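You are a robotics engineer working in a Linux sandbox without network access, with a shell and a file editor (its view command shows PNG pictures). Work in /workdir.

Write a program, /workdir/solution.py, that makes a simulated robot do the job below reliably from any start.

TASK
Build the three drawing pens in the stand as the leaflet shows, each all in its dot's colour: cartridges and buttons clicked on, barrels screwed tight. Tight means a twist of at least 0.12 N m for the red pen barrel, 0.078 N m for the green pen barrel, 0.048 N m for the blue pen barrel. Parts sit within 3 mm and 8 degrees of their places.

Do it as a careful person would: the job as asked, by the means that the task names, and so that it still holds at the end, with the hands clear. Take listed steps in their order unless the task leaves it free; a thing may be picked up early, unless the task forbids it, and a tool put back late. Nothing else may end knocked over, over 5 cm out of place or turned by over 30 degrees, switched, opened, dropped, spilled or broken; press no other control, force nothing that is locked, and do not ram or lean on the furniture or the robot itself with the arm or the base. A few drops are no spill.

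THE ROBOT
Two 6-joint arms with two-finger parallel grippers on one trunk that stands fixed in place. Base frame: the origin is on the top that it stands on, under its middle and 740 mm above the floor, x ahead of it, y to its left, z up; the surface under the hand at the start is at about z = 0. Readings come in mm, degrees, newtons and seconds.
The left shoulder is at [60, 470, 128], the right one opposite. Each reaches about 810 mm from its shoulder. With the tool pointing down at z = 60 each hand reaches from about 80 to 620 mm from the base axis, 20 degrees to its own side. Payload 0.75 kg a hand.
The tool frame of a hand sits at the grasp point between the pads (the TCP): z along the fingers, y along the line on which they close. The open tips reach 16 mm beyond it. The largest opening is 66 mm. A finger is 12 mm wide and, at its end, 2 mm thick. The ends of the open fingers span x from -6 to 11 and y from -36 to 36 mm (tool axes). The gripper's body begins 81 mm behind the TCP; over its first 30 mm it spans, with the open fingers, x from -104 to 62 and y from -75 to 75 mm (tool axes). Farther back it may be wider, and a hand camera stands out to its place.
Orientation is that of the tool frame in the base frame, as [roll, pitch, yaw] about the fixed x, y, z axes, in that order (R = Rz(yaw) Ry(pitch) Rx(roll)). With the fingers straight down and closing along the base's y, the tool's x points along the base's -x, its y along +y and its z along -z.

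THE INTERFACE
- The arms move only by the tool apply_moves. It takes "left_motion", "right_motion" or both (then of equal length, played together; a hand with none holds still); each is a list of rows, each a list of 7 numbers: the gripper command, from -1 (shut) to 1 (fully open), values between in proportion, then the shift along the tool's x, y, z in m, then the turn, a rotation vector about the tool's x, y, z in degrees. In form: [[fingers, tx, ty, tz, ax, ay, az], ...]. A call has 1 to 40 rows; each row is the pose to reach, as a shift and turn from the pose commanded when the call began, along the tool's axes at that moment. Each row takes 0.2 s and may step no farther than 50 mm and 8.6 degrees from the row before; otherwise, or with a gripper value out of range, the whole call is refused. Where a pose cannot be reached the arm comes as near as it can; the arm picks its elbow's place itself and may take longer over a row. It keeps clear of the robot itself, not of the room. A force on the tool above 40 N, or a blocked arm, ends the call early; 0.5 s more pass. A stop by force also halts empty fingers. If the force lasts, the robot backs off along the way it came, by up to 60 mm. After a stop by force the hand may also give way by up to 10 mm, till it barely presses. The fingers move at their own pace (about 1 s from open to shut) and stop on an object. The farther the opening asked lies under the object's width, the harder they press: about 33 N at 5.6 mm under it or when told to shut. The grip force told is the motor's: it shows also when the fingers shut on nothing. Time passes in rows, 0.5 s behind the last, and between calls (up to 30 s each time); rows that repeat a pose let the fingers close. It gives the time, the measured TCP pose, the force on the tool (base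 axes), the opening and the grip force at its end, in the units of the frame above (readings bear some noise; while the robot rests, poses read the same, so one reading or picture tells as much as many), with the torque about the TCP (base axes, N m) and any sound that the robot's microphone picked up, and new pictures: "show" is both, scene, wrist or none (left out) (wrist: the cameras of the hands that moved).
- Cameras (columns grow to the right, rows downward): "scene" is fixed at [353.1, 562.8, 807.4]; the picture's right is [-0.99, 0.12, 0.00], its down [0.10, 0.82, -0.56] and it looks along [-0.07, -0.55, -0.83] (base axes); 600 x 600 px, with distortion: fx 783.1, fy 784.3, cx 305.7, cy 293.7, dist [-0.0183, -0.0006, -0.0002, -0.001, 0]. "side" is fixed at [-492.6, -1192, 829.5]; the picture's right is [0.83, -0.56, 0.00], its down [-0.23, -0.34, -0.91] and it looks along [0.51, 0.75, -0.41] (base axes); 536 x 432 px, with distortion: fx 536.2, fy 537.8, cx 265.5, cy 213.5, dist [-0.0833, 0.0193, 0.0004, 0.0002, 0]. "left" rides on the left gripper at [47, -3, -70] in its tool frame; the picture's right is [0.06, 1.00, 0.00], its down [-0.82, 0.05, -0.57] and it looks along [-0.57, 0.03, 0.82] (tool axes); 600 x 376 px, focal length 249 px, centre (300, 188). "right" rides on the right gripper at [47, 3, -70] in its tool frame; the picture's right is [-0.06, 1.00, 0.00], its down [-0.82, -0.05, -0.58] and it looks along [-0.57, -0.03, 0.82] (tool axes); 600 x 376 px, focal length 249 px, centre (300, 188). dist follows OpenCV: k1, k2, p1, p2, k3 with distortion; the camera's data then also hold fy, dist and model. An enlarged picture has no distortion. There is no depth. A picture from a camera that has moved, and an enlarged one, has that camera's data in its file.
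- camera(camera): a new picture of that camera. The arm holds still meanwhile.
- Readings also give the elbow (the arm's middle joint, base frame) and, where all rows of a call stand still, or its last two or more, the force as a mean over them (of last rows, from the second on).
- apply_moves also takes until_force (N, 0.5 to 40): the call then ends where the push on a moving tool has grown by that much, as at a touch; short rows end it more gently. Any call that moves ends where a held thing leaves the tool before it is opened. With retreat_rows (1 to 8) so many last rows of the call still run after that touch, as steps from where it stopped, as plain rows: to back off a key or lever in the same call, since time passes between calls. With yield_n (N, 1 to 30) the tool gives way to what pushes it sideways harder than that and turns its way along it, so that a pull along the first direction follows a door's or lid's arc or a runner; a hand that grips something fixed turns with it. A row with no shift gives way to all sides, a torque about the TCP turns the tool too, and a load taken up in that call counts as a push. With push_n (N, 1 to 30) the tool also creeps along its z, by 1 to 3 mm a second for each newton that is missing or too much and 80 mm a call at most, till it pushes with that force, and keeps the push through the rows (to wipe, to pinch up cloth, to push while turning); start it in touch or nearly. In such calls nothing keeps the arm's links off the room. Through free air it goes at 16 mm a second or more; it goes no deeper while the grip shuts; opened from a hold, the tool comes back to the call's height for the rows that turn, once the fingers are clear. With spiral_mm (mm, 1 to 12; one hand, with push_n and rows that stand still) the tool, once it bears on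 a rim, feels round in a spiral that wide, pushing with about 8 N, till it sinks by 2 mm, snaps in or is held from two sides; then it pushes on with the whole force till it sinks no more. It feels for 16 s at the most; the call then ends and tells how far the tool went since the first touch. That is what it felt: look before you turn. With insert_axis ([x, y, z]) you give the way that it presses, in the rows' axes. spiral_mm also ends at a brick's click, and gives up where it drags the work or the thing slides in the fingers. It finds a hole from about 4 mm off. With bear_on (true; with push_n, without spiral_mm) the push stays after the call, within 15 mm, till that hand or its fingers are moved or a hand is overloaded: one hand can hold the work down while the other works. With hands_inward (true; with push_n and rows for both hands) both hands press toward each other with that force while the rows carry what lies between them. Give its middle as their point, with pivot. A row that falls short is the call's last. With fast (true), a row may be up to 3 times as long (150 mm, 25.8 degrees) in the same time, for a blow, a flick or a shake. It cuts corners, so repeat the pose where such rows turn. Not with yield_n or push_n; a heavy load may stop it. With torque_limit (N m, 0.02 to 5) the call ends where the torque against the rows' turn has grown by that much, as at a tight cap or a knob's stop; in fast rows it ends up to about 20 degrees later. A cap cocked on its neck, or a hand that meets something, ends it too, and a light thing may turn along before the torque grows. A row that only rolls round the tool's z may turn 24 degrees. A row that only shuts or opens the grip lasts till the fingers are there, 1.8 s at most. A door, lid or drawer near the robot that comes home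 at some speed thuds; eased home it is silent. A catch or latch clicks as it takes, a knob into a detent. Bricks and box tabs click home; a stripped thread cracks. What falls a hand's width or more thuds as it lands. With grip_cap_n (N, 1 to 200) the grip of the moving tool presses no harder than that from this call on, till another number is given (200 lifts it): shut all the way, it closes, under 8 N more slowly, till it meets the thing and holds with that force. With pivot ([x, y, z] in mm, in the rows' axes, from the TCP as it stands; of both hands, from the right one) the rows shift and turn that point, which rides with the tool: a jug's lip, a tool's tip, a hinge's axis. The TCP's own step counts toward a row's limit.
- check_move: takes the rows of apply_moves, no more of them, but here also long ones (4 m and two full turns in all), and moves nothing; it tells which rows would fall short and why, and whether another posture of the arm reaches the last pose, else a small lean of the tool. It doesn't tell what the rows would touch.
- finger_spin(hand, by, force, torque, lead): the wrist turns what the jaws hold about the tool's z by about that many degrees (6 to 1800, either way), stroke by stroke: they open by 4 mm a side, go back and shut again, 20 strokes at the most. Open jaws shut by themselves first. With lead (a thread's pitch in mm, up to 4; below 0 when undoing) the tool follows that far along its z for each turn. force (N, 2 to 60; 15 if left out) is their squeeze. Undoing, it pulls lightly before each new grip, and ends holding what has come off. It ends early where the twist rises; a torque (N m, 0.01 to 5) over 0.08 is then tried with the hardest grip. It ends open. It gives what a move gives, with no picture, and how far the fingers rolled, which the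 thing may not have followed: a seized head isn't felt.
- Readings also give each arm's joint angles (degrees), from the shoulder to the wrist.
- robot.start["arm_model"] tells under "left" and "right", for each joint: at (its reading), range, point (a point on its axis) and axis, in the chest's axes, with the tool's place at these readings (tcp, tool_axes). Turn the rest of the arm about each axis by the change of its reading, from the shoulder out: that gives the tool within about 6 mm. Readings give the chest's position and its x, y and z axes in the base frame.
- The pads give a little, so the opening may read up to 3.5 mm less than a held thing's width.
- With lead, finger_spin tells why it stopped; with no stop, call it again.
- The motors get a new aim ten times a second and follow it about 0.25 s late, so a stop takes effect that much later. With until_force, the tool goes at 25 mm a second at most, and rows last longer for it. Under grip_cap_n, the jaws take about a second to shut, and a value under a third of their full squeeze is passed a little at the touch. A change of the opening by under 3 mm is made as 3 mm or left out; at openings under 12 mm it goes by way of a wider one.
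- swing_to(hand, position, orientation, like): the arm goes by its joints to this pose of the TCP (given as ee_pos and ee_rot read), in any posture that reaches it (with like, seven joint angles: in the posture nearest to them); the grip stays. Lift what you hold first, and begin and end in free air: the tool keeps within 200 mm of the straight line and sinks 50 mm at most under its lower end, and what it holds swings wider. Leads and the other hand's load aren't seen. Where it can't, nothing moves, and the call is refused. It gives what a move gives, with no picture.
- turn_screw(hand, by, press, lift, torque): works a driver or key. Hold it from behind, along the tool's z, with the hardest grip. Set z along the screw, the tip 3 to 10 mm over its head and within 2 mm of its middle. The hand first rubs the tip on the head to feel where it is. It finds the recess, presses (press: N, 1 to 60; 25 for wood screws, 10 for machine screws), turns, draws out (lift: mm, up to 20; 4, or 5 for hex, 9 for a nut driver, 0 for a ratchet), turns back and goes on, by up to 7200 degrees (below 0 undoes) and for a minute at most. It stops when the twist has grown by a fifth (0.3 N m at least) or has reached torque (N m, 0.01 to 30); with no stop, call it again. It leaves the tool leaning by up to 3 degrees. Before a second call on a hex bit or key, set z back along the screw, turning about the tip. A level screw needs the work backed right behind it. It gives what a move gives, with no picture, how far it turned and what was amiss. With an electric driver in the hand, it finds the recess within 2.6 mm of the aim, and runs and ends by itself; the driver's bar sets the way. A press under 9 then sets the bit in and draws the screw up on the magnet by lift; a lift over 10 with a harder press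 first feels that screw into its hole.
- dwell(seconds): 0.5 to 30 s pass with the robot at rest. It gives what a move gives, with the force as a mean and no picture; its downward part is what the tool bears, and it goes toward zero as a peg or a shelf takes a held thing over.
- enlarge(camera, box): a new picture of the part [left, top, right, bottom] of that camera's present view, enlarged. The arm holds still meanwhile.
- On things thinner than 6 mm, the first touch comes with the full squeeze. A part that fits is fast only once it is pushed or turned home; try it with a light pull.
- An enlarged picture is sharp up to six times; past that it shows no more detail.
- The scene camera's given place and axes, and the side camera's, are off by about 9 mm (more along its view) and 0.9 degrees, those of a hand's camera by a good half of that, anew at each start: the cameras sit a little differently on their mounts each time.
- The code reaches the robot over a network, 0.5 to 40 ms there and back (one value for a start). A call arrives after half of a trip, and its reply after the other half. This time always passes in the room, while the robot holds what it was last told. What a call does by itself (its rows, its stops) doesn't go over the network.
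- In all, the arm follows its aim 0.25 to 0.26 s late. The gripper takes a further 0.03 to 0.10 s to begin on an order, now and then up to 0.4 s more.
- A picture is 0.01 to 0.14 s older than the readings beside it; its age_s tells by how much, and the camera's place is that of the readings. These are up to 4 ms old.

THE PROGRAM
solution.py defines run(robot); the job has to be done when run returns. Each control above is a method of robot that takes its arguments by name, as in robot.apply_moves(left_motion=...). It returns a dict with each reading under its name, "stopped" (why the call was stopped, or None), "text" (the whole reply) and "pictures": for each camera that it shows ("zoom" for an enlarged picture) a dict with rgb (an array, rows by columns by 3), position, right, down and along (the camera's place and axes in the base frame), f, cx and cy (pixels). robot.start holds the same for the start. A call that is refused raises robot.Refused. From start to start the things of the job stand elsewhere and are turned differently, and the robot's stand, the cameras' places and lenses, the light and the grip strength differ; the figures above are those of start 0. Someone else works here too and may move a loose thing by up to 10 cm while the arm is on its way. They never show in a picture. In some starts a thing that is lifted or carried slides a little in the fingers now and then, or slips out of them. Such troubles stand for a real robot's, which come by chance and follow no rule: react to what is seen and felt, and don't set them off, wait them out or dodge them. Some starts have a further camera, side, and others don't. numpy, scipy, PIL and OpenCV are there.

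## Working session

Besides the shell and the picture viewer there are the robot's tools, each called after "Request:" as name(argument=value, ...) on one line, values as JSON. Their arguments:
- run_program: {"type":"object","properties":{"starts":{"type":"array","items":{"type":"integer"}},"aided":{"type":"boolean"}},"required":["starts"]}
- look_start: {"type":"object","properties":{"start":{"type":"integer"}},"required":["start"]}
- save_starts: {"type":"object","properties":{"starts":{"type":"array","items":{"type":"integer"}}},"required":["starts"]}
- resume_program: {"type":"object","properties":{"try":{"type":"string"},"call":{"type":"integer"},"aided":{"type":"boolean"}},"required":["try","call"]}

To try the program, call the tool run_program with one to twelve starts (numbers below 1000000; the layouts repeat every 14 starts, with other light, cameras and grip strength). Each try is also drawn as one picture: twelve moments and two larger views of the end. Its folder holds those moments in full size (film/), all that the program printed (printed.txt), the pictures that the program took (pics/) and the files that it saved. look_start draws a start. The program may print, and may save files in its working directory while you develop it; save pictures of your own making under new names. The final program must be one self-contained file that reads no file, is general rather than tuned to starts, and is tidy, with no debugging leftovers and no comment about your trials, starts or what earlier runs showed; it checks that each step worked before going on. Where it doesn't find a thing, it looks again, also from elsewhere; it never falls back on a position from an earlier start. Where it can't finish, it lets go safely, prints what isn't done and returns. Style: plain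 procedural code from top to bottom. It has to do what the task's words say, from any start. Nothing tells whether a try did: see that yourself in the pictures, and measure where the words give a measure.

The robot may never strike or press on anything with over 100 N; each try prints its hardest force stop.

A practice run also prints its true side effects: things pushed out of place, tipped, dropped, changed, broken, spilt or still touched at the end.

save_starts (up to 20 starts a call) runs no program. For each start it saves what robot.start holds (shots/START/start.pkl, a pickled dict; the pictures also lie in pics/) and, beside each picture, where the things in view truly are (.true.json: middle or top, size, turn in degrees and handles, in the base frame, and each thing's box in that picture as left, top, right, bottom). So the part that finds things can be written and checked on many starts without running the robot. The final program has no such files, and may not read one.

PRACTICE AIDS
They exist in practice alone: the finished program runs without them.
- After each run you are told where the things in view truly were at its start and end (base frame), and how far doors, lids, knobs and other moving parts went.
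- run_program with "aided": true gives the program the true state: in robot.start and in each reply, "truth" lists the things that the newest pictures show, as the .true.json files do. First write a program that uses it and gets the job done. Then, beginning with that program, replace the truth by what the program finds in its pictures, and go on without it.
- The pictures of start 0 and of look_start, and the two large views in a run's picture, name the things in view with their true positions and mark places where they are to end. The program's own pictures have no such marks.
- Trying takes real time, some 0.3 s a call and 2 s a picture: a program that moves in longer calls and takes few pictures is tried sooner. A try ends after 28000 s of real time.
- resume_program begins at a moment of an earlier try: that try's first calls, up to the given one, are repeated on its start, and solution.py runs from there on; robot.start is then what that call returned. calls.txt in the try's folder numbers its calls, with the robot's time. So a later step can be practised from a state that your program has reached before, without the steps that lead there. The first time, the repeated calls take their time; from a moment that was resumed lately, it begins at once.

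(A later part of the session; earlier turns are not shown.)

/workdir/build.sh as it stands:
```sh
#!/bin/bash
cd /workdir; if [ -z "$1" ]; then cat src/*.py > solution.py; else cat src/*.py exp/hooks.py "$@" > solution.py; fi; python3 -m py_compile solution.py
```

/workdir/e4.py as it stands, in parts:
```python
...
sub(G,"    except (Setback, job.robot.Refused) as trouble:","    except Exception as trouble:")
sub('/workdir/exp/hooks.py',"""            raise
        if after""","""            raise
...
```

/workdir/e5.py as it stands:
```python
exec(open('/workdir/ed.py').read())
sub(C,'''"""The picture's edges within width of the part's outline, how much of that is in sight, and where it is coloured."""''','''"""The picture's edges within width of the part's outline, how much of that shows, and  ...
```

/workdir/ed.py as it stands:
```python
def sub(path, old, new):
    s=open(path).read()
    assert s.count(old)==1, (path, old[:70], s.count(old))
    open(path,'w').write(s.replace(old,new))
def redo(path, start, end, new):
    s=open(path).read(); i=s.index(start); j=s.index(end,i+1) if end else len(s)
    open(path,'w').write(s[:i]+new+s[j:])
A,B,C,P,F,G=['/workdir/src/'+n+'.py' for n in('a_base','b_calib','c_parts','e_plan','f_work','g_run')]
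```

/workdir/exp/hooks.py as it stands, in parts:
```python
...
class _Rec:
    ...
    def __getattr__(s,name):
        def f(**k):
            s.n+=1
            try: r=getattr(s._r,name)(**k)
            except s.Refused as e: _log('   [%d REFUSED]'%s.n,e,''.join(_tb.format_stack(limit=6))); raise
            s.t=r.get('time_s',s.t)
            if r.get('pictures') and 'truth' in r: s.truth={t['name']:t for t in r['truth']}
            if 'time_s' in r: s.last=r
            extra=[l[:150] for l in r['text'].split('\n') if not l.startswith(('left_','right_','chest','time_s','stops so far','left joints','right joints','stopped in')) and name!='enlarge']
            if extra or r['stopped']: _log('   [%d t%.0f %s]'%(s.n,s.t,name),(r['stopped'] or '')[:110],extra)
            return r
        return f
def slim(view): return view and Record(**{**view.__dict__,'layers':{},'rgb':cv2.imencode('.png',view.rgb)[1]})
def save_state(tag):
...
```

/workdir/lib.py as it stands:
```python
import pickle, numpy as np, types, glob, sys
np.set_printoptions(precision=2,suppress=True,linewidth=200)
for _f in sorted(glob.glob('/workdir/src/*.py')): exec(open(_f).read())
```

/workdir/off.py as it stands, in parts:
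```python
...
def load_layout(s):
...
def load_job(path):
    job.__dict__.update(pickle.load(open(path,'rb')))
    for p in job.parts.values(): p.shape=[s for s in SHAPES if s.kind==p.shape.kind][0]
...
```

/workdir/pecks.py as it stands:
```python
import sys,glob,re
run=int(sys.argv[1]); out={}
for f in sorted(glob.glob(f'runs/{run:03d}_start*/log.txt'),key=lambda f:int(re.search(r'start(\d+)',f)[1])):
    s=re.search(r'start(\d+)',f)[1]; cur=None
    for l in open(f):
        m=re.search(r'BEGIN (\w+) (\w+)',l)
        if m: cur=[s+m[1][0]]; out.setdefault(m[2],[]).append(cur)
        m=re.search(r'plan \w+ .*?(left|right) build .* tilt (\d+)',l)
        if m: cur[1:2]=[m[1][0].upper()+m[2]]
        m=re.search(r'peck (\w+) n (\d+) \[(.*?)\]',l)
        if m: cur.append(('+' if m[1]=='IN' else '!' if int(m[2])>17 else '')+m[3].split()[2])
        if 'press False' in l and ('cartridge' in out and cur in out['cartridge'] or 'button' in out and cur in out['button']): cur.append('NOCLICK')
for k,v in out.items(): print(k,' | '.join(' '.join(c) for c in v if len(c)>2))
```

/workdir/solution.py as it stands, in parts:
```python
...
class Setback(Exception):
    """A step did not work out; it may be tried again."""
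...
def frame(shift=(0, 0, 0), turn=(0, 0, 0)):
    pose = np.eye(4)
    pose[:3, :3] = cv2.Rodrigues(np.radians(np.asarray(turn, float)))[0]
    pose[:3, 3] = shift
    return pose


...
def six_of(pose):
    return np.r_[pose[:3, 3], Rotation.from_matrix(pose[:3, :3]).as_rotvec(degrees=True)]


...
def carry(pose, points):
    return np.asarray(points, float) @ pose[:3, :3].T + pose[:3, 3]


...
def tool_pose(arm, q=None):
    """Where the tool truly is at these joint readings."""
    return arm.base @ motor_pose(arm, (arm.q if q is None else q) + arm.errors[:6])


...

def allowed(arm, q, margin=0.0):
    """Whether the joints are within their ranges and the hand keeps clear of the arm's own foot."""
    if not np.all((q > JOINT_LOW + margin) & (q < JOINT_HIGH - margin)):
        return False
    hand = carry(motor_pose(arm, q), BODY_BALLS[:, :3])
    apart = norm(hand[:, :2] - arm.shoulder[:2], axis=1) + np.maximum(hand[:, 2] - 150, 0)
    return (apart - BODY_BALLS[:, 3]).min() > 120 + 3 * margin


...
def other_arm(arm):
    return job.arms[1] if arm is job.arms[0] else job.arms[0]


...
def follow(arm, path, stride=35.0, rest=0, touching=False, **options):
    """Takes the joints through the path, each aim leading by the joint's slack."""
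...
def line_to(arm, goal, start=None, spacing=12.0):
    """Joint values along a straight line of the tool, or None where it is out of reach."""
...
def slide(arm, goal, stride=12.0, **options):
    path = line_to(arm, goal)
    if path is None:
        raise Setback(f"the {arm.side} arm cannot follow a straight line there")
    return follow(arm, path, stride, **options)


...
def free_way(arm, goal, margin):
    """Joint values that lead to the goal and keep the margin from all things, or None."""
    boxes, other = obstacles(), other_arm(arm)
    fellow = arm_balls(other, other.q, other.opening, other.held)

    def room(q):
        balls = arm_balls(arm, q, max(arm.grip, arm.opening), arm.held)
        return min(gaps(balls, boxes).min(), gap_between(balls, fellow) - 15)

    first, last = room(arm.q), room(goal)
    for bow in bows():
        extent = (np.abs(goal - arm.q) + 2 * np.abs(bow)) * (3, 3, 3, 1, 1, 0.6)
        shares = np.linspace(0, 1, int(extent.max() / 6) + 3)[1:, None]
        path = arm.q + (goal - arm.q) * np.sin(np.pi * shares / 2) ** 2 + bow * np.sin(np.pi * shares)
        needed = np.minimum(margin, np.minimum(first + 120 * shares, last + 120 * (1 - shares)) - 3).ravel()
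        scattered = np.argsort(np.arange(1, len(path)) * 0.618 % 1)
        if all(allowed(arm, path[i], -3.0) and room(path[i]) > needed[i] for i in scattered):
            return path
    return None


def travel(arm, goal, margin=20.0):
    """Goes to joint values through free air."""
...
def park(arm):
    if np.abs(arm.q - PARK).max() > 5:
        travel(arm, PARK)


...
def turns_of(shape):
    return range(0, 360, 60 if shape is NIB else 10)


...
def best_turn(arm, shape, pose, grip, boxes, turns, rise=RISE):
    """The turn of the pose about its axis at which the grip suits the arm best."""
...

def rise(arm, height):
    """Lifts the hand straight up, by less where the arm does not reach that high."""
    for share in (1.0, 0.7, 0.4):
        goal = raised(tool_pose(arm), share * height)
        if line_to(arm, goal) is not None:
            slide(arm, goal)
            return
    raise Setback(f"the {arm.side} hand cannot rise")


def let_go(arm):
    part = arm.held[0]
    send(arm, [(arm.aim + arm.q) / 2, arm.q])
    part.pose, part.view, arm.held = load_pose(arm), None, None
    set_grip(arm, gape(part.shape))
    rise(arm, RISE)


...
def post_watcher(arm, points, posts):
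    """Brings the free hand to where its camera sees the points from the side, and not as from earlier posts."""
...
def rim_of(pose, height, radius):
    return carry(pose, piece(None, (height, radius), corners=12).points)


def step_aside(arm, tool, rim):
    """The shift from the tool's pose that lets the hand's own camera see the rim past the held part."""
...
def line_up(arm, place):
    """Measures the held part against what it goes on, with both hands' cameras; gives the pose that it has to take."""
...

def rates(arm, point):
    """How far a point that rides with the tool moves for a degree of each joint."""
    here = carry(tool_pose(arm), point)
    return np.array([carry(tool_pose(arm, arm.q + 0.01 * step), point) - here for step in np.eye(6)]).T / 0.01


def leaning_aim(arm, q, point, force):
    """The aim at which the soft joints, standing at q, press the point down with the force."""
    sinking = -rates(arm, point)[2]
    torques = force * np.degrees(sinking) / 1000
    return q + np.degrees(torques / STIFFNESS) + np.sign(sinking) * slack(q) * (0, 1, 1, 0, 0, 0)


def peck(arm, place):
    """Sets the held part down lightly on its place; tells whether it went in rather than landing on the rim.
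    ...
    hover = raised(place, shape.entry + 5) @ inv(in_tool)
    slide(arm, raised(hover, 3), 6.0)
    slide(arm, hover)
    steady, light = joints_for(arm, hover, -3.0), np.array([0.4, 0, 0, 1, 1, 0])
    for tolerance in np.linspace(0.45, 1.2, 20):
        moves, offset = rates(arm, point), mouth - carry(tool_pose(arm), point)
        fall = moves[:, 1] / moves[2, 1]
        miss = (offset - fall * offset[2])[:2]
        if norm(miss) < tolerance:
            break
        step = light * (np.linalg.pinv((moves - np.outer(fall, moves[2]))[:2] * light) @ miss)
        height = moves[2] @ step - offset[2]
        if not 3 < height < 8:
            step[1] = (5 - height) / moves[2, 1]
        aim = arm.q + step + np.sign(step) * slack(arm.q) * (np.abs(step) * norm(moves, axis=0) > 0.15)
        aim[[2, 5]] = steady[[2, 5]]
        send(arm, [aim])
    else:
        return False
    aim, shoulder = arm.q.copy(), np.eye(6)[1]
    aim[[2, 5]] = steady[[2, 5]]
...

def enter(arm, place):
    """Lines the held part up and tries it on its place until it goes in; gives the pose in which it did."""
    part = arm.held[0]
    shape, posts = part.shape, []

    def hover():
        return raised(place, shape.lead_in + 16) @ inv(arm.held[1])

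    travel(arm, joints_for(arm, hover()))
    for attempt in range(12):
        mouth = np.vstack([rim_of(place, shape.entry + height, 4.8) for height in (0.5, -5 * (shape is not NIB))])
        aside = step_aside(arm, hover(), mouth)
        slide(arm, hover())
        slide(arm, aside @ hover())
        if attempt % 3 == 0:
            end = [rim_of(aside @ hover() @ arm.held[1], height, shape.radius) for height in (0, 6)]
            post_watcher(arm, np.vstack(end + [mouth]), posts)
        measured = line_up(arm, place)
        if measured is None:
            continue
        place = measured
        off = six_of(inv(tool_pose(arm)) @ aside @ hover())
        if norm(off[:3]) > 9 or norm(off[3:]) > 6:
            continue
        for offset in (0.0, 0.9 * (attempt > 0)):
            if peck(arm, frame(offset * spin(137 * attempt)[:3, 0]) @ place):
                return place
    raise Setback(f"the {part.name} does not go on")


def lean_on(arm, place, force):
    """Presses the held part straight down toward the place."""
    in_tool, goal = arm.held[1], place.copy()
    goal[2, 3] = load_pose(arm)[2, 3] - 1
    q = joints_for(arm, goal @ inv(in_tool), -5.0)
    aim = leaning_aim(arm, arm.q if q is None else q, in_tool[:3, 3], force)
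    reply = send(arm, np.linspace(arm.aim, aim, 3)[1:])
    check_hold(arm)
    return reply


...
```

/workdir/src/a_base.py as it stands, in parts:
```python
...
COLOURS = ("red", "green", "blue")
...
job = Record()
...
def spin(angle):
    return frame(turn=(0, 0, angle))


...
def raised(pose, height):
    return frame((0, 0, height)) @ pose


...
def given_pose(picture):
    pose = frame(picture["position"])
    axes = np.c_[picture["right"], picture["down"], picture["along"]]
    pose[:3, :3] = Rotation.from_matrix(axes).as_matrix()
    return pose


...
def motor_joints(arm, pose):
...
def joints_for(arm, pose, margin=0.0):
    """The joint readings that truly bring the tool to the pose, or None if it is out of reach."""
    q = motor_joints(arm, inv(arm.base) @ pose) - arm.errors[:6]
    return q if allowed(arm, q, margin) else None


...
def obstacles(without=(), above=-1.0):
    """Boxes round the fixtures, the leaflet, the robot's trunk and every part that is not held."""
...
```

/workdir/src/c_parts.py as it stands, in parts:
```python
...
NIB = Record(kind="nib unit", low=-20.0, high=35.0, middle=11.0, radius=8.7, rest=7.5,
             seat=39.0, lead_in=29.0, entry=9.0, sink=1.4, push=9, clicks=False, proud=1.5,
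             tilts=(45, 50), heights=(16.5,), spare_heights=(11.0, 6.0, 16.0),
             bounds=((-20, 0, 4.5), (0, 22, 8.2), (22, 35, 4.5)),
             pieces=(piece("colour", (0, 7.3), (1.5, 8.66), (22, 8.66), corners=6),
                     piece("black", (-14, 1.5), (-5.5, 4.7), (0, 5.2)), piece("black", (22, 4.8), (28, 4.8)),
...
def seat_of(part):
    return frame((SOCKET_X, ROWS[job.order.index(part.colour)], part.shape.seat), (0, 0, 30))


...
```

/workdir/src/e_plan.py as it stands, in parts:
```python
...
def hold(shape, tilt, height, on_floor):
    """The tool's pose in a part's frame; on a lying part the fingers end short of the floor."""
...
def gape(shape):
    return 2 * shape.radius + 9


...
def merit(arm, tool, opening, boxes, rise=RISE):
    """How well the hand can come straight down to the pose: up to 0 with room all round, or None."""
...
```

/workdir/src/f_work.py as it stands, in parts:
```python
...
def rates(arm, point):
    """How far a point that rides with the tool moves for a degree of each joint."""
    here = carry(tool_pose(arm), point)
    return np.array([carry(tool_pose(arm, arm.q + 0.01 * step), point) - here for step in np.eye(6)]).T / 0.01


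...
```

```bash
cd /workdir && ls runs/035_start44 runs/035_start44/pics | head -80; sed -n 135,180p runs/035_start44/calls.txt | cut -c1-220
```

```text
runs/035_start44:
calls.txt
film
film.png
pics
printed.txt
solution.py

runs/035_start44/pics:
000_left.json
000_left.png
000_right.json
000_right.png
000_scene.json
000_scene.png
000_side.json
000_side.png
003_zoom.json
003_zoom.png
006_left.json
006_left.png
011_left.json
011_left.png
017_left.json
017_left.png
022_left.json
022_left.png
025_left.json
025_left.png
029_left.json
029_left.png
032_left.json
032_left.png
037_left.json
037_left.png
040_left.json
040_left.png
043_left.json
043_left.png
046_left.json
046_left.png
050_right.json
050_right.png
055_right.json
055_right.png
060_right.json
060_right.png
065_right.json
065_right.png
068_right.json
068_right.png
070_right.json
070_right.png
074_right.json
074_right.png
076_right.json
076_right.png
079_right.json
079_right.png
081_right.json
081_right.png
085_right.json
085_right.png
091_right.json
091_right.png
092_zoom.json
092_zoom.png
093_zoom.json
093_zoom.png
094_zoom.json
094_zoom.png
096_zoom.json
096_zoom.png
097_zoom.json
097_zoom.png
098_zoom.json
098_zoom.png
099_zoom.json
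099_zoom.png
104_left.json
135 375.5 s enlarge
136 377.8 s apply_moves
137 378.5 s apply_moves
138 379.8 s apply_moves
139 380.9 s apply_moves
140 382.3 s apply_moves
141 388.0 s apply_moves
142 389.3 s apply_moves
143 390.2 s apply_moves
144 391.2 s apply_moves
145 392.3 s apply_moves
146 393.6 s apply_moves
147 396.1 s apply_moves
148 396.9 s apply_moves
149 397.0 s enlarge
150 398.5 s apply_moves
151 399.2 s apply_moves
152 400.5 s apply_moves
153 401.2 s apply_moves
154 402.4 s apply_moves
155 403.7 s apply_moves
156 412.2 s apply_moves
157 413.6 s apply_moves
158 414.3 s apply_moves
159 415.1 s apply_moves
160 424.2 s apply_moves
161 425.1 s apply_moves
162 425.9 s apply_moves
163 426.2 s enlarge
164 426.2 s enlarge
165 428.1 s apply_moves
166 428.9 s apply_moves
167 429.6 s apply_moves
168 429.9 s enlarge
169 429.9 s enlarge
170 431.0 s apply_moves
171 432.8 s apply_moves
172 433.7 s apply_moves
173 434.6 s apply_moves
174 435.5 s apply_moves
175 436.4 s apply_moves
176 437.5 s apply_moves
177 438.5 s apply_moves
178 439.4 s apply_moves
179 440.3 s apply_moves
180 441.2 s apply_moves
```

View /workdir/runs/035_start44/film.png

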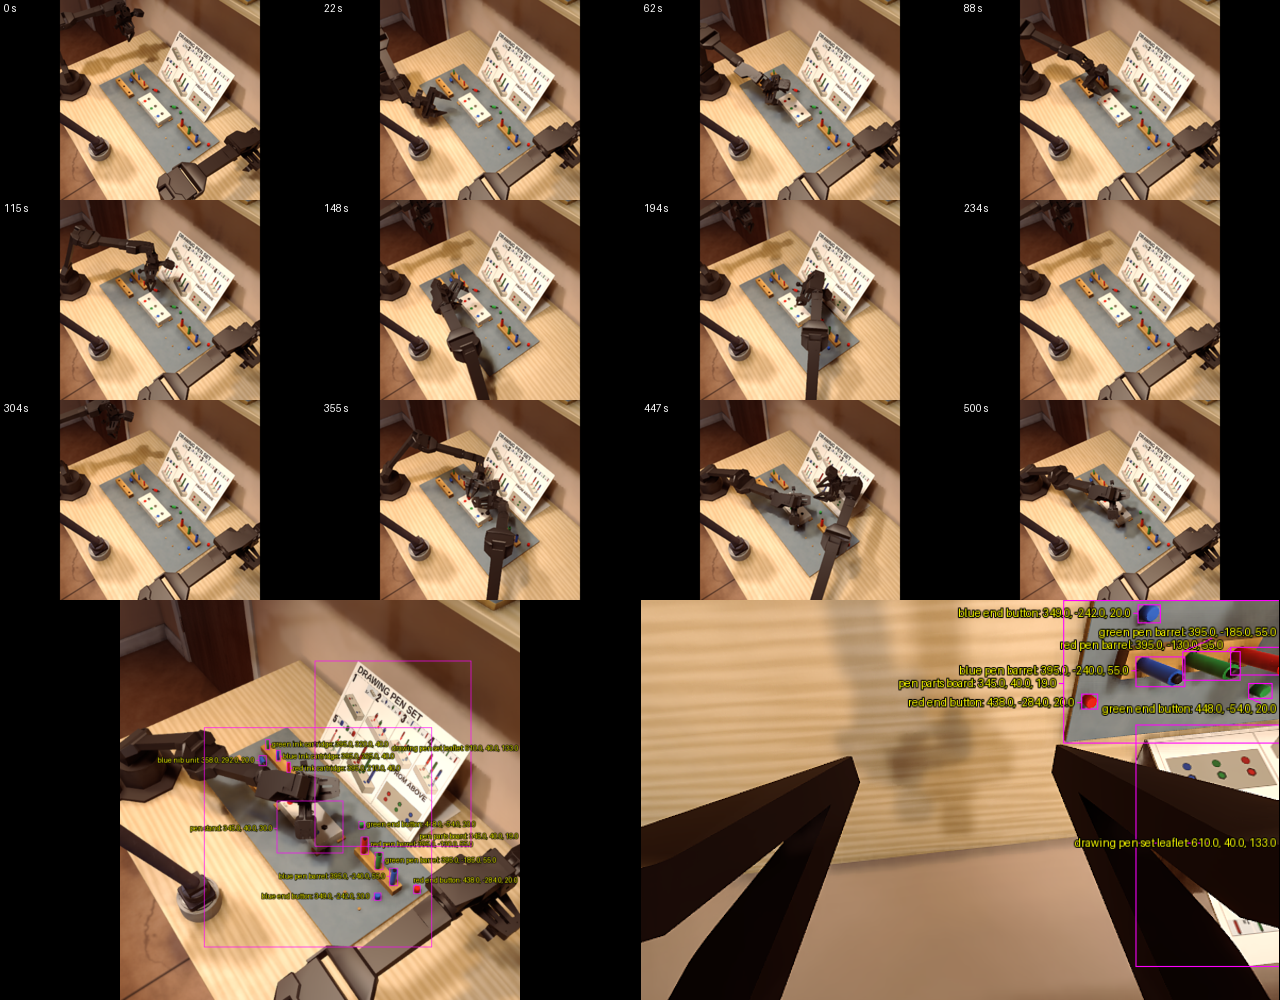

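```bash
cd /workdir && sed -n 180,200p runs/035_start44/calls.txt | tr '\n' ';'; cat > e6.py <<'E'
exec(open('/workdir/ed.py').read())
sub('/workdir/exp/hooks.py',"""            if 'time_s' in r: s.last=r
""","""            if 'time_s' in r:
                s.last=r
                with open('moves.txt','a') as fh:
                    for side in('left','right'):
                        if side+'_motion' in k: print(s.n,'%.0f'%s.t,side,len(k[side+'_motion']),'/'.join(x.name for x in _tb.extract_stack()[-7:-1] if x.name not in('g','f','send')),r[side+'_ee_pos'],r[side+'_joint angles'],r[side+'_force'],r[side+'_opening'],file=fh)
""")
E
python3 e6.py; ./build.sh exp/full.py; cat > exp/nibs.py <<'E'

_fin=finish
def finish(part):
    if part.shape is NIB: _fin(part)
E
./build.sh exp/nibs.py
```

```text
180 441.2 s apply_moves;181 442.1 s apply_moves;182 443.1 s apply_moves;183 444.0 s apply_moves;184 444.9 s apply_moves;185 445.8 s apply_moves;186 446.7 s apply_moves;187 447.6 s apply_moves;188 448.6 s apply_moves;189 449.5 s apply_moves;190 450.4 s apply_moves;191 451.3 s apply_moves;192 452.2 s apply_moves;193 453.1 s apply_moves;194 454.1 s apply_moves;195 455.0 s apply_moves;196 455.9 s apply_moves;197 456.8 s apply_moves;198 457.7 s apply_moves;199 458.6 s apply_moves;200 459.6 s apply_moves;
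```

Request:
run_program(starts=[44,58], aided=true)

```text
start 44: the program ran to its end; ended at 556 s after 243 calls; force stops 0; side effects: none; picture: runs/036_start44/film.png
truly, at the start (base frame, mm): red nib unit middle [432.0, 145.0, 20.0], turned -61.0 degrees; green nib unit middle [444.0, -8.0, 20.0], turned -52.0 degrees; blue nib unit middle [358.0, 292.0, 20.0], turned -102.0 degrees; red ink cartridge middle [395.0, 210.0, 40.0], turned -90.0 degrees; red pen barrel middle [395.0, -130.0, 55.0], turned -90.0 degrees; red end button middle [438.0, -284.0, 20.0], turned -98.0 degrees; green ink cartridge middle [395.0, 320.0, 40.0], turned -90.0 degrees; green pen barrel middle [395.0, -185.0, 55.0], turned -90.0 degrees; green end button middle [448.0, -54.0, 20.0], turned -60.0 degrees; blue ink cartridge middle [395.0, 265.0, 40.0], turned -90.0 degrees; blue pen barrel middle [395.0, -240.0, 55.0], turned -90.0 degrees; blue end button middle [349.0, -242.0, 20.0], turned -50.0 degrees; pen stand middle [345.0, 40.0, 30.0], turned -90.0 degrees; pen parts board middle [345.0, 40.0, 19.0], turned -90.0 degrees; drawing pen set leaflet middle [610.0, 40.0, 133.0], turned -90.0 degrees
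truly, at the end (base frame, mm): red nib unit middle [353.0, 100.0, 47.0], turned -150.0 degrees; green nib unit middle [353.0, 40.0, 47.0], turned 31.0 degrees; blue nib unit middle [353.0, -20.0, 47.0], turned -30.0 degrees; red ink cartridge middle [395.0, 210.0, 40.0], turned -90.0 degrees; red pen barrel middle [395.0, -130.0, 55.0], turned -90.0 degrees; red end button middle [438.0, -284.0, 20.0], turned -98.0 degrees; green ink cartridge middle [395.0, 320.0, 40.0], turned -90.0 degrees; green pen barrel middle [395.0, -185.0, 55.0], turned -90.0 degrees; green end button middle [448.0, -54.0, 20.0], turned -60.0 degrees; blue ink cartridge middle [395.0, 265.0, 40.0], turned -90.0 degrees; blue pen barrel middle [395.0, -240.0, 55.0], turned -90.0 degrees; blue end button middle [349.0, -242.0, 20.0], turned -50.0 degrees
Not built in: red cartridge, green cartridge, blue cartridge, red barrel, green barrel, blue barrel, red button, green button, blue button

start 58: the program ran to its end; ended at 603 s after 274 calls; force stops 0; side effects: none; picture: runs/036_start58/film.png
truly, at the start (base frame, mm): red nib unit middle [432.0, 145.0, 20.0], turned -61.0 degrees; green nib unit middle [444.0, -8.0, 20.0], turned -52.0 degrees; blue nib unit middle [358.0, 292.0, 20.0], turned -102.0 degrees; red ink cartridge middle [395.0, 210.0, 40.0], turned -90.0 degrees; red pen barrel middle [395.0, -130.0, 55.0], turned -90.0 degrees; red end button middle [438.0, -284.0, 20.0], turned -98.0 degrees; green ink cartridge middle [395.0, 320.0, 40.0], turned -90.0 degrees; green pen barrel middle [395.0, -185.0, 55.0], turned -90.0 degrees; green end button middle [448.0, -54.0, 20.0], turned -60.0 degrees; blue ink cartridge middle [395.0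, 265.0, 40.0], turned -90.0 degrees; blue pen barrel middle [395.0, -240.0, 55.0], turned -90.0 degrees; blue end button middle [349.0, -242.0, 20.0], turned -50.0 degrees; pen stand middle [345.0, 40.0, 30.0], turned -90.0 degrees; pen parts board middle [345.0, 40.0, 19.0], turned -90.0 degrees
truly, at the end (base frame, mm): red nib unit middle [353.0, 100.0, 47.0], turned 30.0 degrees; green nib unit middle [353.0, 40.0, 47.0], turned -31.0 degrees; blue nib unit middle [353.0, -20.0, 47.0], turned -31.0 degrees; red ink cartridge middle [395.0, 210.0, 40.0], turned -90.0 degrees; red pen barrel middle [395.0, -130.0, 55.0], turned -90.0 degrees; red end button middle [438.0, -284.0, 20.0], turned -98.0 degrees; green ink cartridge middle [395.0, 320.0, 40.0], turned -90.0 degrees; green pen barrel middle [395.0, -185.0, 55.0], turned -90.0 degrees; green end button middle [448.0, -54.0, 20.0], turned -60.0 degrees; blue ink cartridge middle [395.0, 265.0, 40.0], turned -90.0 degrees; blue pen barrel middle [395.0, -240.0, 55.0], turned -90.0 degrees; blue end button middle [349.0, -242.0, 20.0], turned -50.0 degrees
the right arm cannot follow a straight line there
Not built in: red cartridge, green cartridge, blue cartridge, red barrel, green barrel, blue barrel, red button, green button, blue button
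```

```bash
cd /workdir && for s in 44 58; do echo == $s; grep -v "rest \|roll " runs/036_start$s/log.txt | cut -c1-170 | awk '/BEGIN green/{f=1} f' | head -32; done; python3 - <<'E'
import json
for n in ('162_left','167_left'):
    try: print(json.load(open(f'/workdir/runs/035_start44/pics/{n}.json')))
    except Exception as e: print(e)
E
ls runs/035_start44/pics | grep "^1[5-9]\|^2" | grep png | tr '\n' ' '
```

```text
== 44
[128 t349] BEGIN green nib unit
[128 t349] plan green nib unit left shift merit -2.1 tilt 75 q [ -71.   33.   80.   13.   74. -120.] cpu 0.9
[140 t373] picked 15.9
[146 t384] put down [-86.57   7.07  19.5 ]
[146 t384] plan green nib unit left build merit -1.6 tilt 45 q [-71.  44.  65.  43.  86.  65.] cpu 0.0
[156 t394] picked 15.9
[162 t415]   post [-0.61  0.75 -0.25] dist 189 cpu 0.6
[165 t416]   hand green nib unit o [ 7.1  2.3 80.7] mid [ 7.4  2.3 91.7] ax [1.6 0.2] head 8 sc 89 sh [0.77 0.71] shift [ 0. -0.  0.  0.] cut [ 0.6  0.1  0.6 -0.2 -1.8 -0
[169 t421]   peck IN n 4 [-0.2  0.2  2.6] [ 0.2 -1.4]
[173 t425]   press False n 4 [ 0.2 -0.1 -0.1] [-0.6 -0.6]
[179 t429]   pen green nib unit o [ 8.5 -0.3 39. ] mid [ 8.3 -0.1 49.9] ax [-1.   1.1] head 134 sc 99 sh [0.73 0.89] shift [ 0. -0.  0.  0.] [0.3, 0.3]
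[179 t429]   inspect -0.0
[179 t429] DONE green nib unit
[179 t429] BEGIN blue nib unit
[179 t429] plan blue nib unit left shift merit -3.1 tilt 120 q [-77.  24. 101.  31.  37. -65.] cpu 1.0
[192 t461] picked 15.9
[198 t473] put down [-128.43  -42.93   19.5 ]
[198 t473] plan blue nib unit right build merit -1.6 tilt 45 q [ 74.  49.  57. -47.  88. -70.] cpu 0.0
[212 t501] picked 15.9
[217 t519]   post [-0.6  -0.76 -0.25] dist 192 cpu 0.7
[220 t520]   hand blue nib unit o [  7.5 -58.9  84.7] mid [  7.6 -59.   95.7] ax [ 0.5 -0.5] head -41 sc 115 sh [0.83 0.79] shift [-0.1 -0.1 -0.   0. ] cut [ 1.   0.1 -0.
[228 t528]   peck IN n 8 [0.1 0.1 4.9] [-0.5  1.3]
[232 t531]   press False n 4 [0.3 0.3 0.2] [-0.7  0.7]
[238 t535]   pen blue nib unit o [  8.5 -59.9  39.2] mid [  8.5 -59.8  50.2] ax [0.2 0.6] head 73 sc 123 sh [0.86 0.88] shift [-0.2  0.1  0.   0. ] [1.0, 0.3]
[238 t535]   inspect 0.2
[238 t535] DONE blue nib unit
== 58
[110 t301] BEGIN green nib unit
[110 t301] plan green nib unit left shift merit -2.2 tilt 75 q [ -71.   33.   80.   13.   74. -120.] cpu 0.9
[120 t323] picked 16.0
[126 t335] put down [-86.57   7.07  19.5 ]
[126 t335] plan green nib unit left build merit -1.6 tilt 45 q [-71.  44.  66.  43.  86.  65.] cpu 0.0
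[134 t344] picked 15.8
[139 t363]   post [-0.49  0.82 -0.29] dist 190 cpu 0.6
[142 t364]   hand green nib unit o [ 7.1 -0.4 85.4] mid [ 7.3 -0.  96.4] ax [1.4 1.9] head 54 sc 120 sh [0.89 0.81] shift [ 0.  0. -0.  0.] cut [ 0.4  0.6  0.5  0.5 -2.4 
[147 t368]   hand green nib unit o [ 7.1  0.4 82.4] mid [ 7.1  0.4 93.4] ax [ 0.3 -0.3] head -49 sc 144 sh [0.91 0.85] shift [-0.1 -0.2  0.1  0. ] cut [ 0.1 -0.2 -0.  -0.
[152 t371]   hand green nib unit o [ 8.5  1.  84.3] mid [ 8.5  0.9 95.3] ax [-0.1 -0.4] head -110 sc 125 sh [0.86 0.83] shift [0.  0.  0.  0.1] cut [-0.3  0.1  0.2  0.   
[155 t381]   post [ 0.06  0.95 -0.29] dist 298 cpu 0.6
[158 t381]   hand green nib unit o [ 8.5 -0.3 83.6] mid [ 8.4 -0.4 94.6] ax [-0.5 -0.6] head -130 sc 116 sh [0.92 0.77] shift [ 0.  -0.   0.1 -0.1] cut [-0.4 -0.1 -0.4 -0
[167 t390]   peck IN n 9 [0.3 0.3 6.6] [-0.2 -0.8]
[171 t394]   press False n 4 [ 0.1  0.  -0.2] [-0.   0.2]
[177 t398]   pen green nib unit o [ 8.  0. 39.] mid [ 7.9  0.  50. ] ax [-0.3  0. ] head 173 sc 119 sh [0.86 0.82] shift [ 0.1 -0.   0.   0. ] [1.0, 0.3]
[177 t398]   inspect 0.0
[177 t398] DONE green nib unit
[177 t398] BEGIN blue nib unit
[177 t398] plan blue nib unit left shift merit -2.9 tilt 120 q [-78.  23. 103.  32.  36. 113.] cpu 1.0
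[187 t417] picked 15.8
[193 t428]   settle False 3 [ 0.4 -0.2  1.4] [-0.1  0.2 -0.5]
[196 t432] put down [-128.43  -42.93   19.5 ]
[196 t432] plan blue nib unit right build merit -1.6 tilt 45 q [ 74.  49.  57. -47.  88. -70.] cpu 0.0
[209 t463] picked 15.8
[214 t480]   post [-0.59 -0.77 -0.25] dist 191 cpu 0.7
[217 t481]   hand blue nib unit o [  6.9 -59.2  83.7] mid [  7.  -59.1  94.7] ax [0.4 0.6] head 53 sc 107 sh [0.8  0.78] shift [ 0.3  0.1 -0.   0. ] cut [ 0.4 -0.1  1.   
[217 t481] SETBACK in finish the right arm cannot follow a straight line there
[217 t481] clear hand left
[219 t484] clear hand right
[231 t514] put down [-84.66   3.76  23.5 ]
[231 t514] BEGIN blue nib unit
[231 t514] plan blue nib unit left build merit -1.9 tilt 50 q [-68.  28.  98.  69.  33.  82.] cpu 0.0
[Errno 2] No such file or directory: '/workdir/runs/035_start44/pics/162_left.json'
[Errno 2] No such file or directory: '/workdir/runs/035_start44/pics/167_left.json'
160_left.png 160_right.png 161_zoom.png 162_zoom.png 166_left.png 167_zoom.png 181_left.png 182_zoom.png 196_left.png 196_right.png 197_zoom.png 198_zoom.png 201_left.png 201_right.png 202_zoom.png 203_zoom.png 
```

```bash
cd /workdir && grep " hand " runs/036_start58/log.txt | sed 's/.*sc /sc /' ; grep -h " hand .* nib" runs/036_start44/log.txt runs/034_*/log.txt | sed 's/.*sc /sc /' | head -8; grep -E "^(21[0-9]) " runs/036_start58/moves.txt | cut -c1-220
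```

```text
sc 104 sh [0.78 0.91] shift [ 0.4 -0.4  0.1  0. ] cut [ 0.9 -0.1  0.7 -0.3  0.1  0.4] open 15.8
sc 120 sh [0.89 0.81] shift [ 0.  0. -0.  0.] cut [ 0.4  0.6  0.5  0.5 -2.4 26.5] open 13.9
sc 144 sh [0.91 0.85] shift [-0.1 -0.2  0.1  0. ] cut [ 0.1 -0.2 -0.  -0.1 -0.1  7.5] open 14.0
sc 125 sh [0.86 0.83] shift [0.  0.  0.  0.1] cut [-0.3  0.1  0.2  0.   0.1 -8.9] open 13.9
sc 116 sh [0.92 0.77] shift [ 0.  -0.   0.1 -0.1] cut [-0.4 -0.1 -0.4 -0.1  0.6  4.9] open 13.9
sc 107 sh [0.8  0.78] shift [ 0.3  0.1 -0.   0. ] cut [ 0.4 -0.1  1.   0.5 -0.1 17.7] open 14.6
[217 t481] clear hand left
[219 t484] clear hand right
sc 131 sh [0.83 0.83] shift [ 0.2 -0.   0.   0. ] cut [ 0.5 -0.1  0.6 -0.3 -0.9  0.8] open 15.8
sc 146 sh [0.84 0.88] shift [-0.   0.   0.1  0. ] cut [ 1.   0.  -0.6  0.  -0.4  0.9] open 15.9
sc 89 sh [0.77 0.71] shift [ 0. -0.  0.  0.] cut [ 0.6  0.1  0.6 -0.2 -1.8 -0.6] open 15.9
sc 115 sh [0.83 0.79] shift [-0.1 -0.1 -0.   0. ] cut [ 1.   0.1 -0.   0.  -0.6  0.9] open 15.9
sc 125 sh [0.83 0.82] shift [-0.   0.   0.1  0. ] cut [-0.1  0.3  0.2  0.  -0.3  1.5] open 15.9
sc 139 sh [0.83 0.9 ] shift [-0.1  0.1  0.1  0.1] cut [ 0.2 -0.1 -0.1  0.2  0.  -8.6] open 15.9
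sc 134 sh [0.88 0.79] shift [-0.1  0.1  0.1  0. ] [-0.6  0.3 -0.6  0.1 -0.6  0.9] open 15.9
sc 127 sh [0.84 0.8 ] shift [-0.1  0.1  0.2  0.1] [ 0.   0.   0.1  0.  -0.2 10.4] open 15.9
sc 134 sh [0.87 0.8 ] shift [0.  0.2 0.  0. ] [ 0.7 -0.1 -0.8  0.   0.1  0. ] open 15.9
210 469 right 27 finish/build_in/enter/travel/follow [343.4, -8.5, 109.0] [74.1, 46.5, 0.0, 53.2, -47.3, 92.9, -74.5] [-4.2, -16.2, 0.0] 14.7
211 470 right 1 finish/build_in/enter/slide/follow [343.5, -7.9, 110.7] [74.2, 46.5, 0.0, 52.9, -47.5, 93.1, -74.9] [0.9, 4.3, -3.6] 14.7
212 470 right 1 finish/build_in/enter/slide/follow [342.9, -7.6, 109.4] [74.2, 46.5, 0.0, 53.1, -47.2, 92.9, -74.9] [3.8, 13.6, -4.4] 14.7
213 480 left 40 enter/post_watcher/travel/follow [425.3, 74.1, 117.5] [28.7, 45.5, 0.0, 60.3, 59.2, 91.8, -103.5] [-13.3, 8.1, 1.1] 65.9
214 480 left 2 enter/post_watcher/travel/follow [424.5, 70.2, 115.8] [29.0, 46.2, 0.0, 59.8, 60.0, 91.8, -104.5] [-11.8, 6.9, 2.2] 65.9
215 481 left 1 finish/build_in/enter/line_up/look_at/snap [424.6, 70.1, 115.7] [29.0, 46.2, 0.0, 59.8, 60.0, 91.8, -104.5] [-11.0, 7.0, 1.7] 65.9
215 481 right 1 finish/build_in/enter/line_up/look_at/snap [342.8, -7.7, 111.5] [74.2, 46.2, 0.0, 53.2, -47.2, 92.8, -74.8] [3.5, 14.9, -1.5] 14.6
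218 482 left 2 run/attempt/attempt/clear_hand [425.3, 70.0, 115.4] [29.0, 46.3, 0.0, 59.5, 59.9, 91.8, -104.3] [-17.1, 8.9, 0.1] 65.9
219 484 left 6 clear_hand/rise/slide/follow [425.5, 71.2, 177.2] [29.0, 43.7, 0.0, 52.2, 60.2, 97.4, -95.4] [1.1, -0.7, -6.5] 65.9
```

```bash
cd /workdir && cat > t43.py <<'E'
exec(open('/workdir/off.py').read())
f=sorted(glob.glob('runs/036_start44/state_*.pkl'))[1]; load_job(f)
def steer(arm,place,in_tool):
    q=joints_for(arm,raised(place,14)@inv(in_tool),-3)
    if q is None: return None
    arm.q=q; m=rates(arm,in_tool[:3,3]); fall=m[:,1]/m[2,1]; light=np.array([.4,0,0,1,1,0])
    return q,np.linalg.svd((m-np.outer(fall,m[2]))[:2]*light)[1],fall
for c in COLOURS:
  part=job.parts[c,'nib unit']; boxes=obstacles([part])
  for arm in job.arms:
    for tilt in (45,):
      grip=hold(NIB,tilt,16.5,True)
      for turn in range(0,360,15):
        P=seat_of(part)@spin(turn); s=steer(arm,P,inv(grip))
        m=merit(arm,P@grip,gape(NIB),boxes,47)
        if s and c=='green': print(c,arm.side,turn,m and round(m,1),np.round(s[0]),s[1],s[2])
E
python3 t43.py
```

```text
green left 0 -0.3 [-39.  49.  53. -43.  98. -70.] [4.71 3.94] [ 0.11 -0.1   1.  ]
green left 15 -0.2 [-38.  40.  70. -47.  83. -75.] [4.79 3.74] [ 0.11 -0.1   1.  ]
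green left 30 None [-38.  32.  84. -51.  69. -80.] [4.93 3.32] [ 0.11 -0.1   1.  ]
green left 45 -4.9 [-39.  26.  95. -56.  54. -85.] [5.07 2.76] [ 0.11 -0.1   1.  ]
green left 60 -0.3 [-42.  21. 104. -61.  40. -93.] [5.17 2.12] [ 0.1 -0.1  1. ]
green left 75 -5.5 [ -47.   17.  110.  -62.   25. -105.] [5.19 1.53] [ 0.09 -0.11  1.  ]
green left 90 None [ -53.   15.  113.  -37.   11. -143.] [4.55 1.75] [ 0.08 -0.12  1.  ]
green left 105 None [-59.  16. 112.  49.  15. 116.] [4.95 1.45] [ 0.07 -0.13  1.  ]
green left 120 -1.0 [-64.  18. 108.  59.  30.  93.] [5.19 1.72] [ 0.06 -0.14  1.  ]
green left 135 -0.3 [-68.  22. 101.  56.  44.  83.] [5.14 2.35] [ 0.05 -0.14  1.  ]
green left 150 -0.3 [-71.  28.  91.  52.  59.  76.] [5.03 2.97] [ 0.04 -0.15  1.  ]
green left 165 -0.2 [-71.  35.  79.  47.  73.  71.] [4.9  3.49] [ 0.04 -0.15  1.  ]
green left 180 -0.2 [-71.  43.  65.  43.  88.  66.] [4.78 3.84] [ 0.04 -0.15  1.  ]
green left 195 -1.1 [-70.  53.  46.  39. 103.  62.] [4.72 3.95] [ 0.04 -0.14  1.  ]
green left 345 None [-41.  63.  27. -41. 116. -69.] [4.65 3.9 ] [ 0.11 -0.1   1.  ]
green right 135 -1.1 [ 76.  53.  46. -49.  84. -84.] [5.17 3.72] [0.04 0.13 1.  ]
green right 150 -0.3 [ 76.  43.  66. -52.  67. -87.] [5.27 3.33] [0.04 0.12 1.  ]
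green right 165 -0.3 [ 74.  35.  79. -54.  51. -94.] [5.36 2.82] [0.04 0.12 1.  ]
green right 180 -0.3 [  71.   30.   89.  -55.   36. -104.] [5.39 2.27] [0.05 0.12 1.  ]
green right 195 -2.3 [  66.   27.   94.  -46.   21. -125.] [5.17 1.97] [0.06 0.11 1.  ]
green right 225 -2.3 [ 56.  27.  94.  38.  21. 126.] [5.14 1.98] [0.08 0.1  1.  ]
green right 240 -0.3 [ 52.  30.  89.  47.  35. 105.] [5.38 2.27] [0.08 0.1  1.  ]
green right 255 None [49. 35. 79. 47. 50. 94.] [5.37 2.81] [0.09 0.09 1.  ]
green right 270 -0.2 [47. 42. 66. 44. 66. 88.] [5.28 3.33] [0.09 0.09 1.  ]
green right 285 -1.0 [46. 52. 47. 42. 83. 84.] [5.18 3.71] [0.1  0.09 1.  ]
```

```bash
cd /workdir && cat > t44.py <<'E'
exec(open('/workdir/off.py').read())
load_layout(2); arm=job.arms[0]
def pose_of(n):
    d=json.load(open(f'runs/035_start44/pics/{n}.json')); return given_pose(d),d
c0,d=pose_of('000_left'); print(d.keys())
f=sorted(glob.glob('runs/036_start44/state_*.pkl'))[1]; load_job(f); arm=job.arms[0]
for p in sorted(glob.glob('runs/035_start44/pics/*_left.json'))[-6:]:
    c,d=pose_of(p.split('/')[-1][:-5]); T=c@inv(arm.given_mount); print(p,np.round(motor_joints(arm,T),1),T[:3,3],{k:v for k,v in d.items() if 'time' in k or 'call' in k})
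print(job.arms[0].errors[:6]); st=pickle.load(open('shots/2/start.pkl','rb')); print(st['arm_model']['left']['range'])
E
python3 t44.py; ls runs/035_start44/film
```

```text
dict_keys(['position', 'right', 'down', 'along', 'f', 'cx', 'cy', 'age_s'])
runs/035_start44/pics/143_left.json [-33.7  38.2  65.8 -41.   99.4 -64.7] [367.31 109.11 118.39] {}
runs/035_start44/pics/160_left.json [-33.4  39.3  65.6 -42.8  99.6 -65.8] [367.45 106.84 114.3 ] {}
runs/035_start44/pics/166_left.json [-50.   46.4  48.4  -1.5  70.3  -2.4] [447.02   0.39  73.01] {}
runs/035_start44/pics/181_left.json [ -81.2   43.4   65.    36.9  100.3 -129.2] [245.47  42.72  72.55] {}
runs/035_start44/pics/196_left.json [-70.9  40.6  61.2  42.5  91.4  69.4] [351.04  42.24 112.61] {}
runs/035_start44/pics/201_left.json [-68.9  62.9  19.3  41.1 120.1  66.8] [349.67  35.48 109.33] {}
[ 0.05  0.05  0.21  0.99 -2.33  3.67]
[[-175.0, 175.0], [-104.0, 70.0], [0.0, 0.0], [2.0, 178.0], [-175.0, 175.0], [-105.0, 126.0], [-175.0, 175.0]]
00_0s.png
01_22s.png
02_62s.png
03_88s.png
04_115s.png
05_148s.png
06_194s.png
07_234s.png
08_304s.png
09_355s.png
10_447s.png
11_500s.png
```

```bash
cd /workdir && cat > e7.py <<'E'
exec(open('/workdir/ed.py').read())
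redo(F,"def rise(","def let_go(",'''def rise(arm, height):
    """Lifts the hand straight up, by less where the arm does not reach that high, or else by the shoulder alone."""
    for share in (1.0, 0.7, 0.4):
        path = line_to(arm, raised(tool_pose(arm), share * height))
        if path is not None:
            break
    else:
        path = [arm.q + np.eye(6)[1] * height / rates(arm, (0, 0, 0))[2, 1]]
    follow(arm, path, 12.0)


''')
redo(F,"def rates(","def leaning_aim(","")
sub(A,'''def allowed(arm, q''','''def rates(arm, point):
    """How far a point that rides with the tool moves for a degree of each joint."""
    here = carry(tool_pose(arm), point)
    return np.array([carry(tool_pose(arm, arm.q + 0.01 * step), point) - here for step in np.eye(6)]).T / 0.01


def is_off(arm, goal, shift, turn):
    off = six_of(inv(tool_pose(arm)) @ goal)
    return norm(off[:3]) > shift or norm(off[3:]) > turn


def allowed(arm, q''')
sub(A,'''    first, last = room(arm.q), room(goal)
''','''    def reached(q):
        return allowed(arm, q, -3.0) or (np.abs(q - arm.q).max() < 25 and not allowed(arm, arm.q, -3.0))

    first, last = room(arm.q), room(goal)
''')
sub(A,"if all(allowed(arm, path[i], -3.0) and room","if all(reached(path[i]) and room")
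sub(F,'''        if norm(miss) < tolerance:
            break
''','''        if norm(miss) < tolerance:
            break
        if norm(offset) > 22:
            return False
''')
redo(F,"def enter(","def lean_on(",'''def handy_turn(arm, place):
    """The place as it is if the hand gets there with ease, as it now holds the part; else its best turn."""
    part, in_tool = arm.held
    shape, boxes = part.shape, obstacles()
    options = [best_turn(arm, shape, raised(place, 5), inv(in_tool), boxes, turns, shape.lead_in + 13)
               for turns in ((0,), turns_of(shape))]
    if options[1] is None:
        raise Setback(f"the {part.name} sits askew in the fingers")
    stay = options[0] is not None and options[0].merit > options[1].merit - 1.5
    return place if stay else raised(options[1].pose, -5)


def enter(arm, place):
    """Lines the held part up and tries it on its place until it goes in; gives the pose in which it did."""
    part = arm.held[0]
    shape, posts = part.shape, []

    def hover():
        return raised(place, shape.lead_in + 16) @ inv(arm.held[1])

    for attempt in range(12):
        anew = attempt == 0 or is_off(arm, hover(), 60, 12)
        if anew:
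            park(other_arm(arm))
            travel(arm, joints_for(arm, hover()))
        mouth = np.vstack([rim_of(place, shape.entry + height, 4.8) for height in (0.5, -5 * (shape is not NIB))])
        aside = step_aside(arm, hover(), mouth)
        slide(arm, hover())
        slide(arm, aside @ hover())
        if anew or attempt % 3 == 0:
            end = [rim_of(aside @ hover() @ arm.held[1], height, shape.radius) for height in (0, 6)]
            post_watcher(arm, np.vstack(end + [mouth]), posts)
        measured = line_up(arm, place)
        if measured is None:
            continue
        place = measured
        if is_off(arm, aside @ hover(), 9, 6):
            place = handy_turn(arm, place)
            continue
        for offset in (0.0, 0.9 * (attempt > 0)):
            if peck(arm, frame(offset * spin(137 * attempt)[:3, 0]) @ place):
                return place
    raise Setback(f"the {part.name} does not go on")


''')
E
python3 e7.py; ./build.sh; awk 'length>120{print FILENAME": "FNR": "length}' solution.py; python3 pecks.py 032 | tail -20
```

```text
nib 15r L45 +3.5 | 15g L45 +2.8 | 15b L50 +4.6 | 16r L50 +7.4 | 16g L45 +5.5 | 16b R45 +3.2 | 17r L45 +6.3 | 17g L45 +2.7 | 17b L45 +3.8 | 18r L45 +4.6 | 18g L45 +2.7 | 18b L50 +7. | 19r L45 +4.8 | 19g L50 +4.7 | 19b R45 +3.7 | 20r L45 +4.1 | 20g L45 +1.6 | 20b L45 7.9 +7. | 21r L45 +3.7 | 21g L45 +4.6 | 21b R45 +3.1 | 23r L45 +6.4 | 23g L45 +5.1 | 23b R45 +-0.1 | 24r L45 +3.7 | 24g L45 +6.4 | 24b L45 +4.4 | 25r L45 +4. | 25g L45 +3.5 | 25b R45 +6.6 | 26r L45 +5.1 | 26g L45 +4. | 26b L45 +4.1 | 27r L45 +3.2 | 27g L45 +3.9 | 27b R45 +3.7
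cartridge 15r L0 +5. | 15g L0 +5. | 15b L15 +5.6 | 16r L0 +4.8 | 16g L0 +5.3 | 16b L15 +5.1 | 17r L0 +5.1 | 17g L0 +5.5 | 17b L15 +4.8 | 18r L0 +5.7 | 18g L0 +5.1 | 18b L15 +4.8 | 19r L0 +4.8 | 19g L0 +4.8 | 19b L15 +5.4 | 20r L0 +4.6 | 20g L0 +4.8 | 20b L15 +5.3 | 21r L0 +4.7 | 21g L0 +4.8 | 21b L15 +5.4 | 23r L0 +5.2 | 23g L0 7.4 7.4 7.8 8.7 7.7 7.6 7.4 7.5 7.1 +5.6 | 23b L15 6.4 +5.5 | 24r L0 +5.2 | 24g L0 +5.1 | 24b L15 6.1 6.4 +5.6 | 25r L0 +5.1 | 25g L0 +5.2 | 25b L15 +5.1 | 26r L0 +5.2 | 26g L0 +4.7 | 26b L15 6.7 !14.8 6.9 +5.6 | 27r L0 +4.9 | 27g L0 +5. | 27b L15 +5.2
barrel 15r R30 +47. | 15g R15 +48.9 | 15b R15 +48.8 | 16r R45 54.8 +47.7 | 16g R30 +49.9 | 16b R15 +47.3 | 17r R45 +49. | 17g R30 54.5 54.3 +48.5 | 17b R15 54.4 +50.3 | 18r R45 +47.8 | 18b R15 +48.9 | 18g R30 +48.2 | 19r R30 52.8 +51. | 19g R30 +46.6 | 19b R15 +50.6 | 20r R45 54.6 54.7 54.4 +49.1 | 20g R30 +50.5 | 20b R15 +46.6 | 21r R45 +47.9 | 21g R30 +47.8 | 21b R15 +46.9 | 23r R45 +47.8 | 23g R30 53.5 +48.4 | 23b R15 +49. | 24r R45 +48.3 | 24g R30 +50.9 | 24b R15 +45.8 | 25r R45 +48.3 | 25g R30 +48.7 | 25b R15 +49.8 | 26r R45 +47.8 | 26g R30 +47.2 | 26b R15 +50.2 | 27r R30 +46. | 27g R15 +43.3 | 27b R0 +51.2
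button 15r R30 +0.9 | 15g R15 +1.4 | 15b R0 +1.5 | 16r R45 +1.5 | 16g R30 +1.4 | 16b R15 +1.1 | 17r R45 +1.2 | 17g R30 +1.3 | 17b R15 +1.3 | 18r R45 +1. | 18g L0 5.9 +2.3 | 18b R15 5.3 !5. +1.6 | 19r R30 +1. | 19g L0 +2.4 | 19b R0 +1.3 | 20r R30 6.7 +1.9 | 20g R30 5.9 +1.9 | 20b R15 +2.4 | 21r L15 !12.9 +2.2 | 21g L0 6.4 6.4 6.6 9.7 6.7 6.6 6.5 6.2 7.5 7.2 7.3 7.5 6.7 6.6 7.2 6.9 6.7 6.9 +3.3 | 21b R15 +1.1 | 23r R45 +1. | 23g L15 6.4 6.5 6.7 6.8 7.1 7. 7.3 7.5 7.7 7.5 7.3 7.5 7.6 7.4 7.5 7.7 7.6 7.4 6.3 +1.9 | 23b R15 +1.9 | 24r R45 +1.1 | 24g L15 +0.9 | 24b R15 +3.2 | 25r R45 6.1 +3.8 | 25g L15 +1.4 | 25b R15 +1.4 | 26r R45 +1.1 | 26g L0 +1.7 | 26b R15 +3. | 27r R30 +1. | 27g R15 5.8 5.7 +2.3 | 27b R0 +0.8
```

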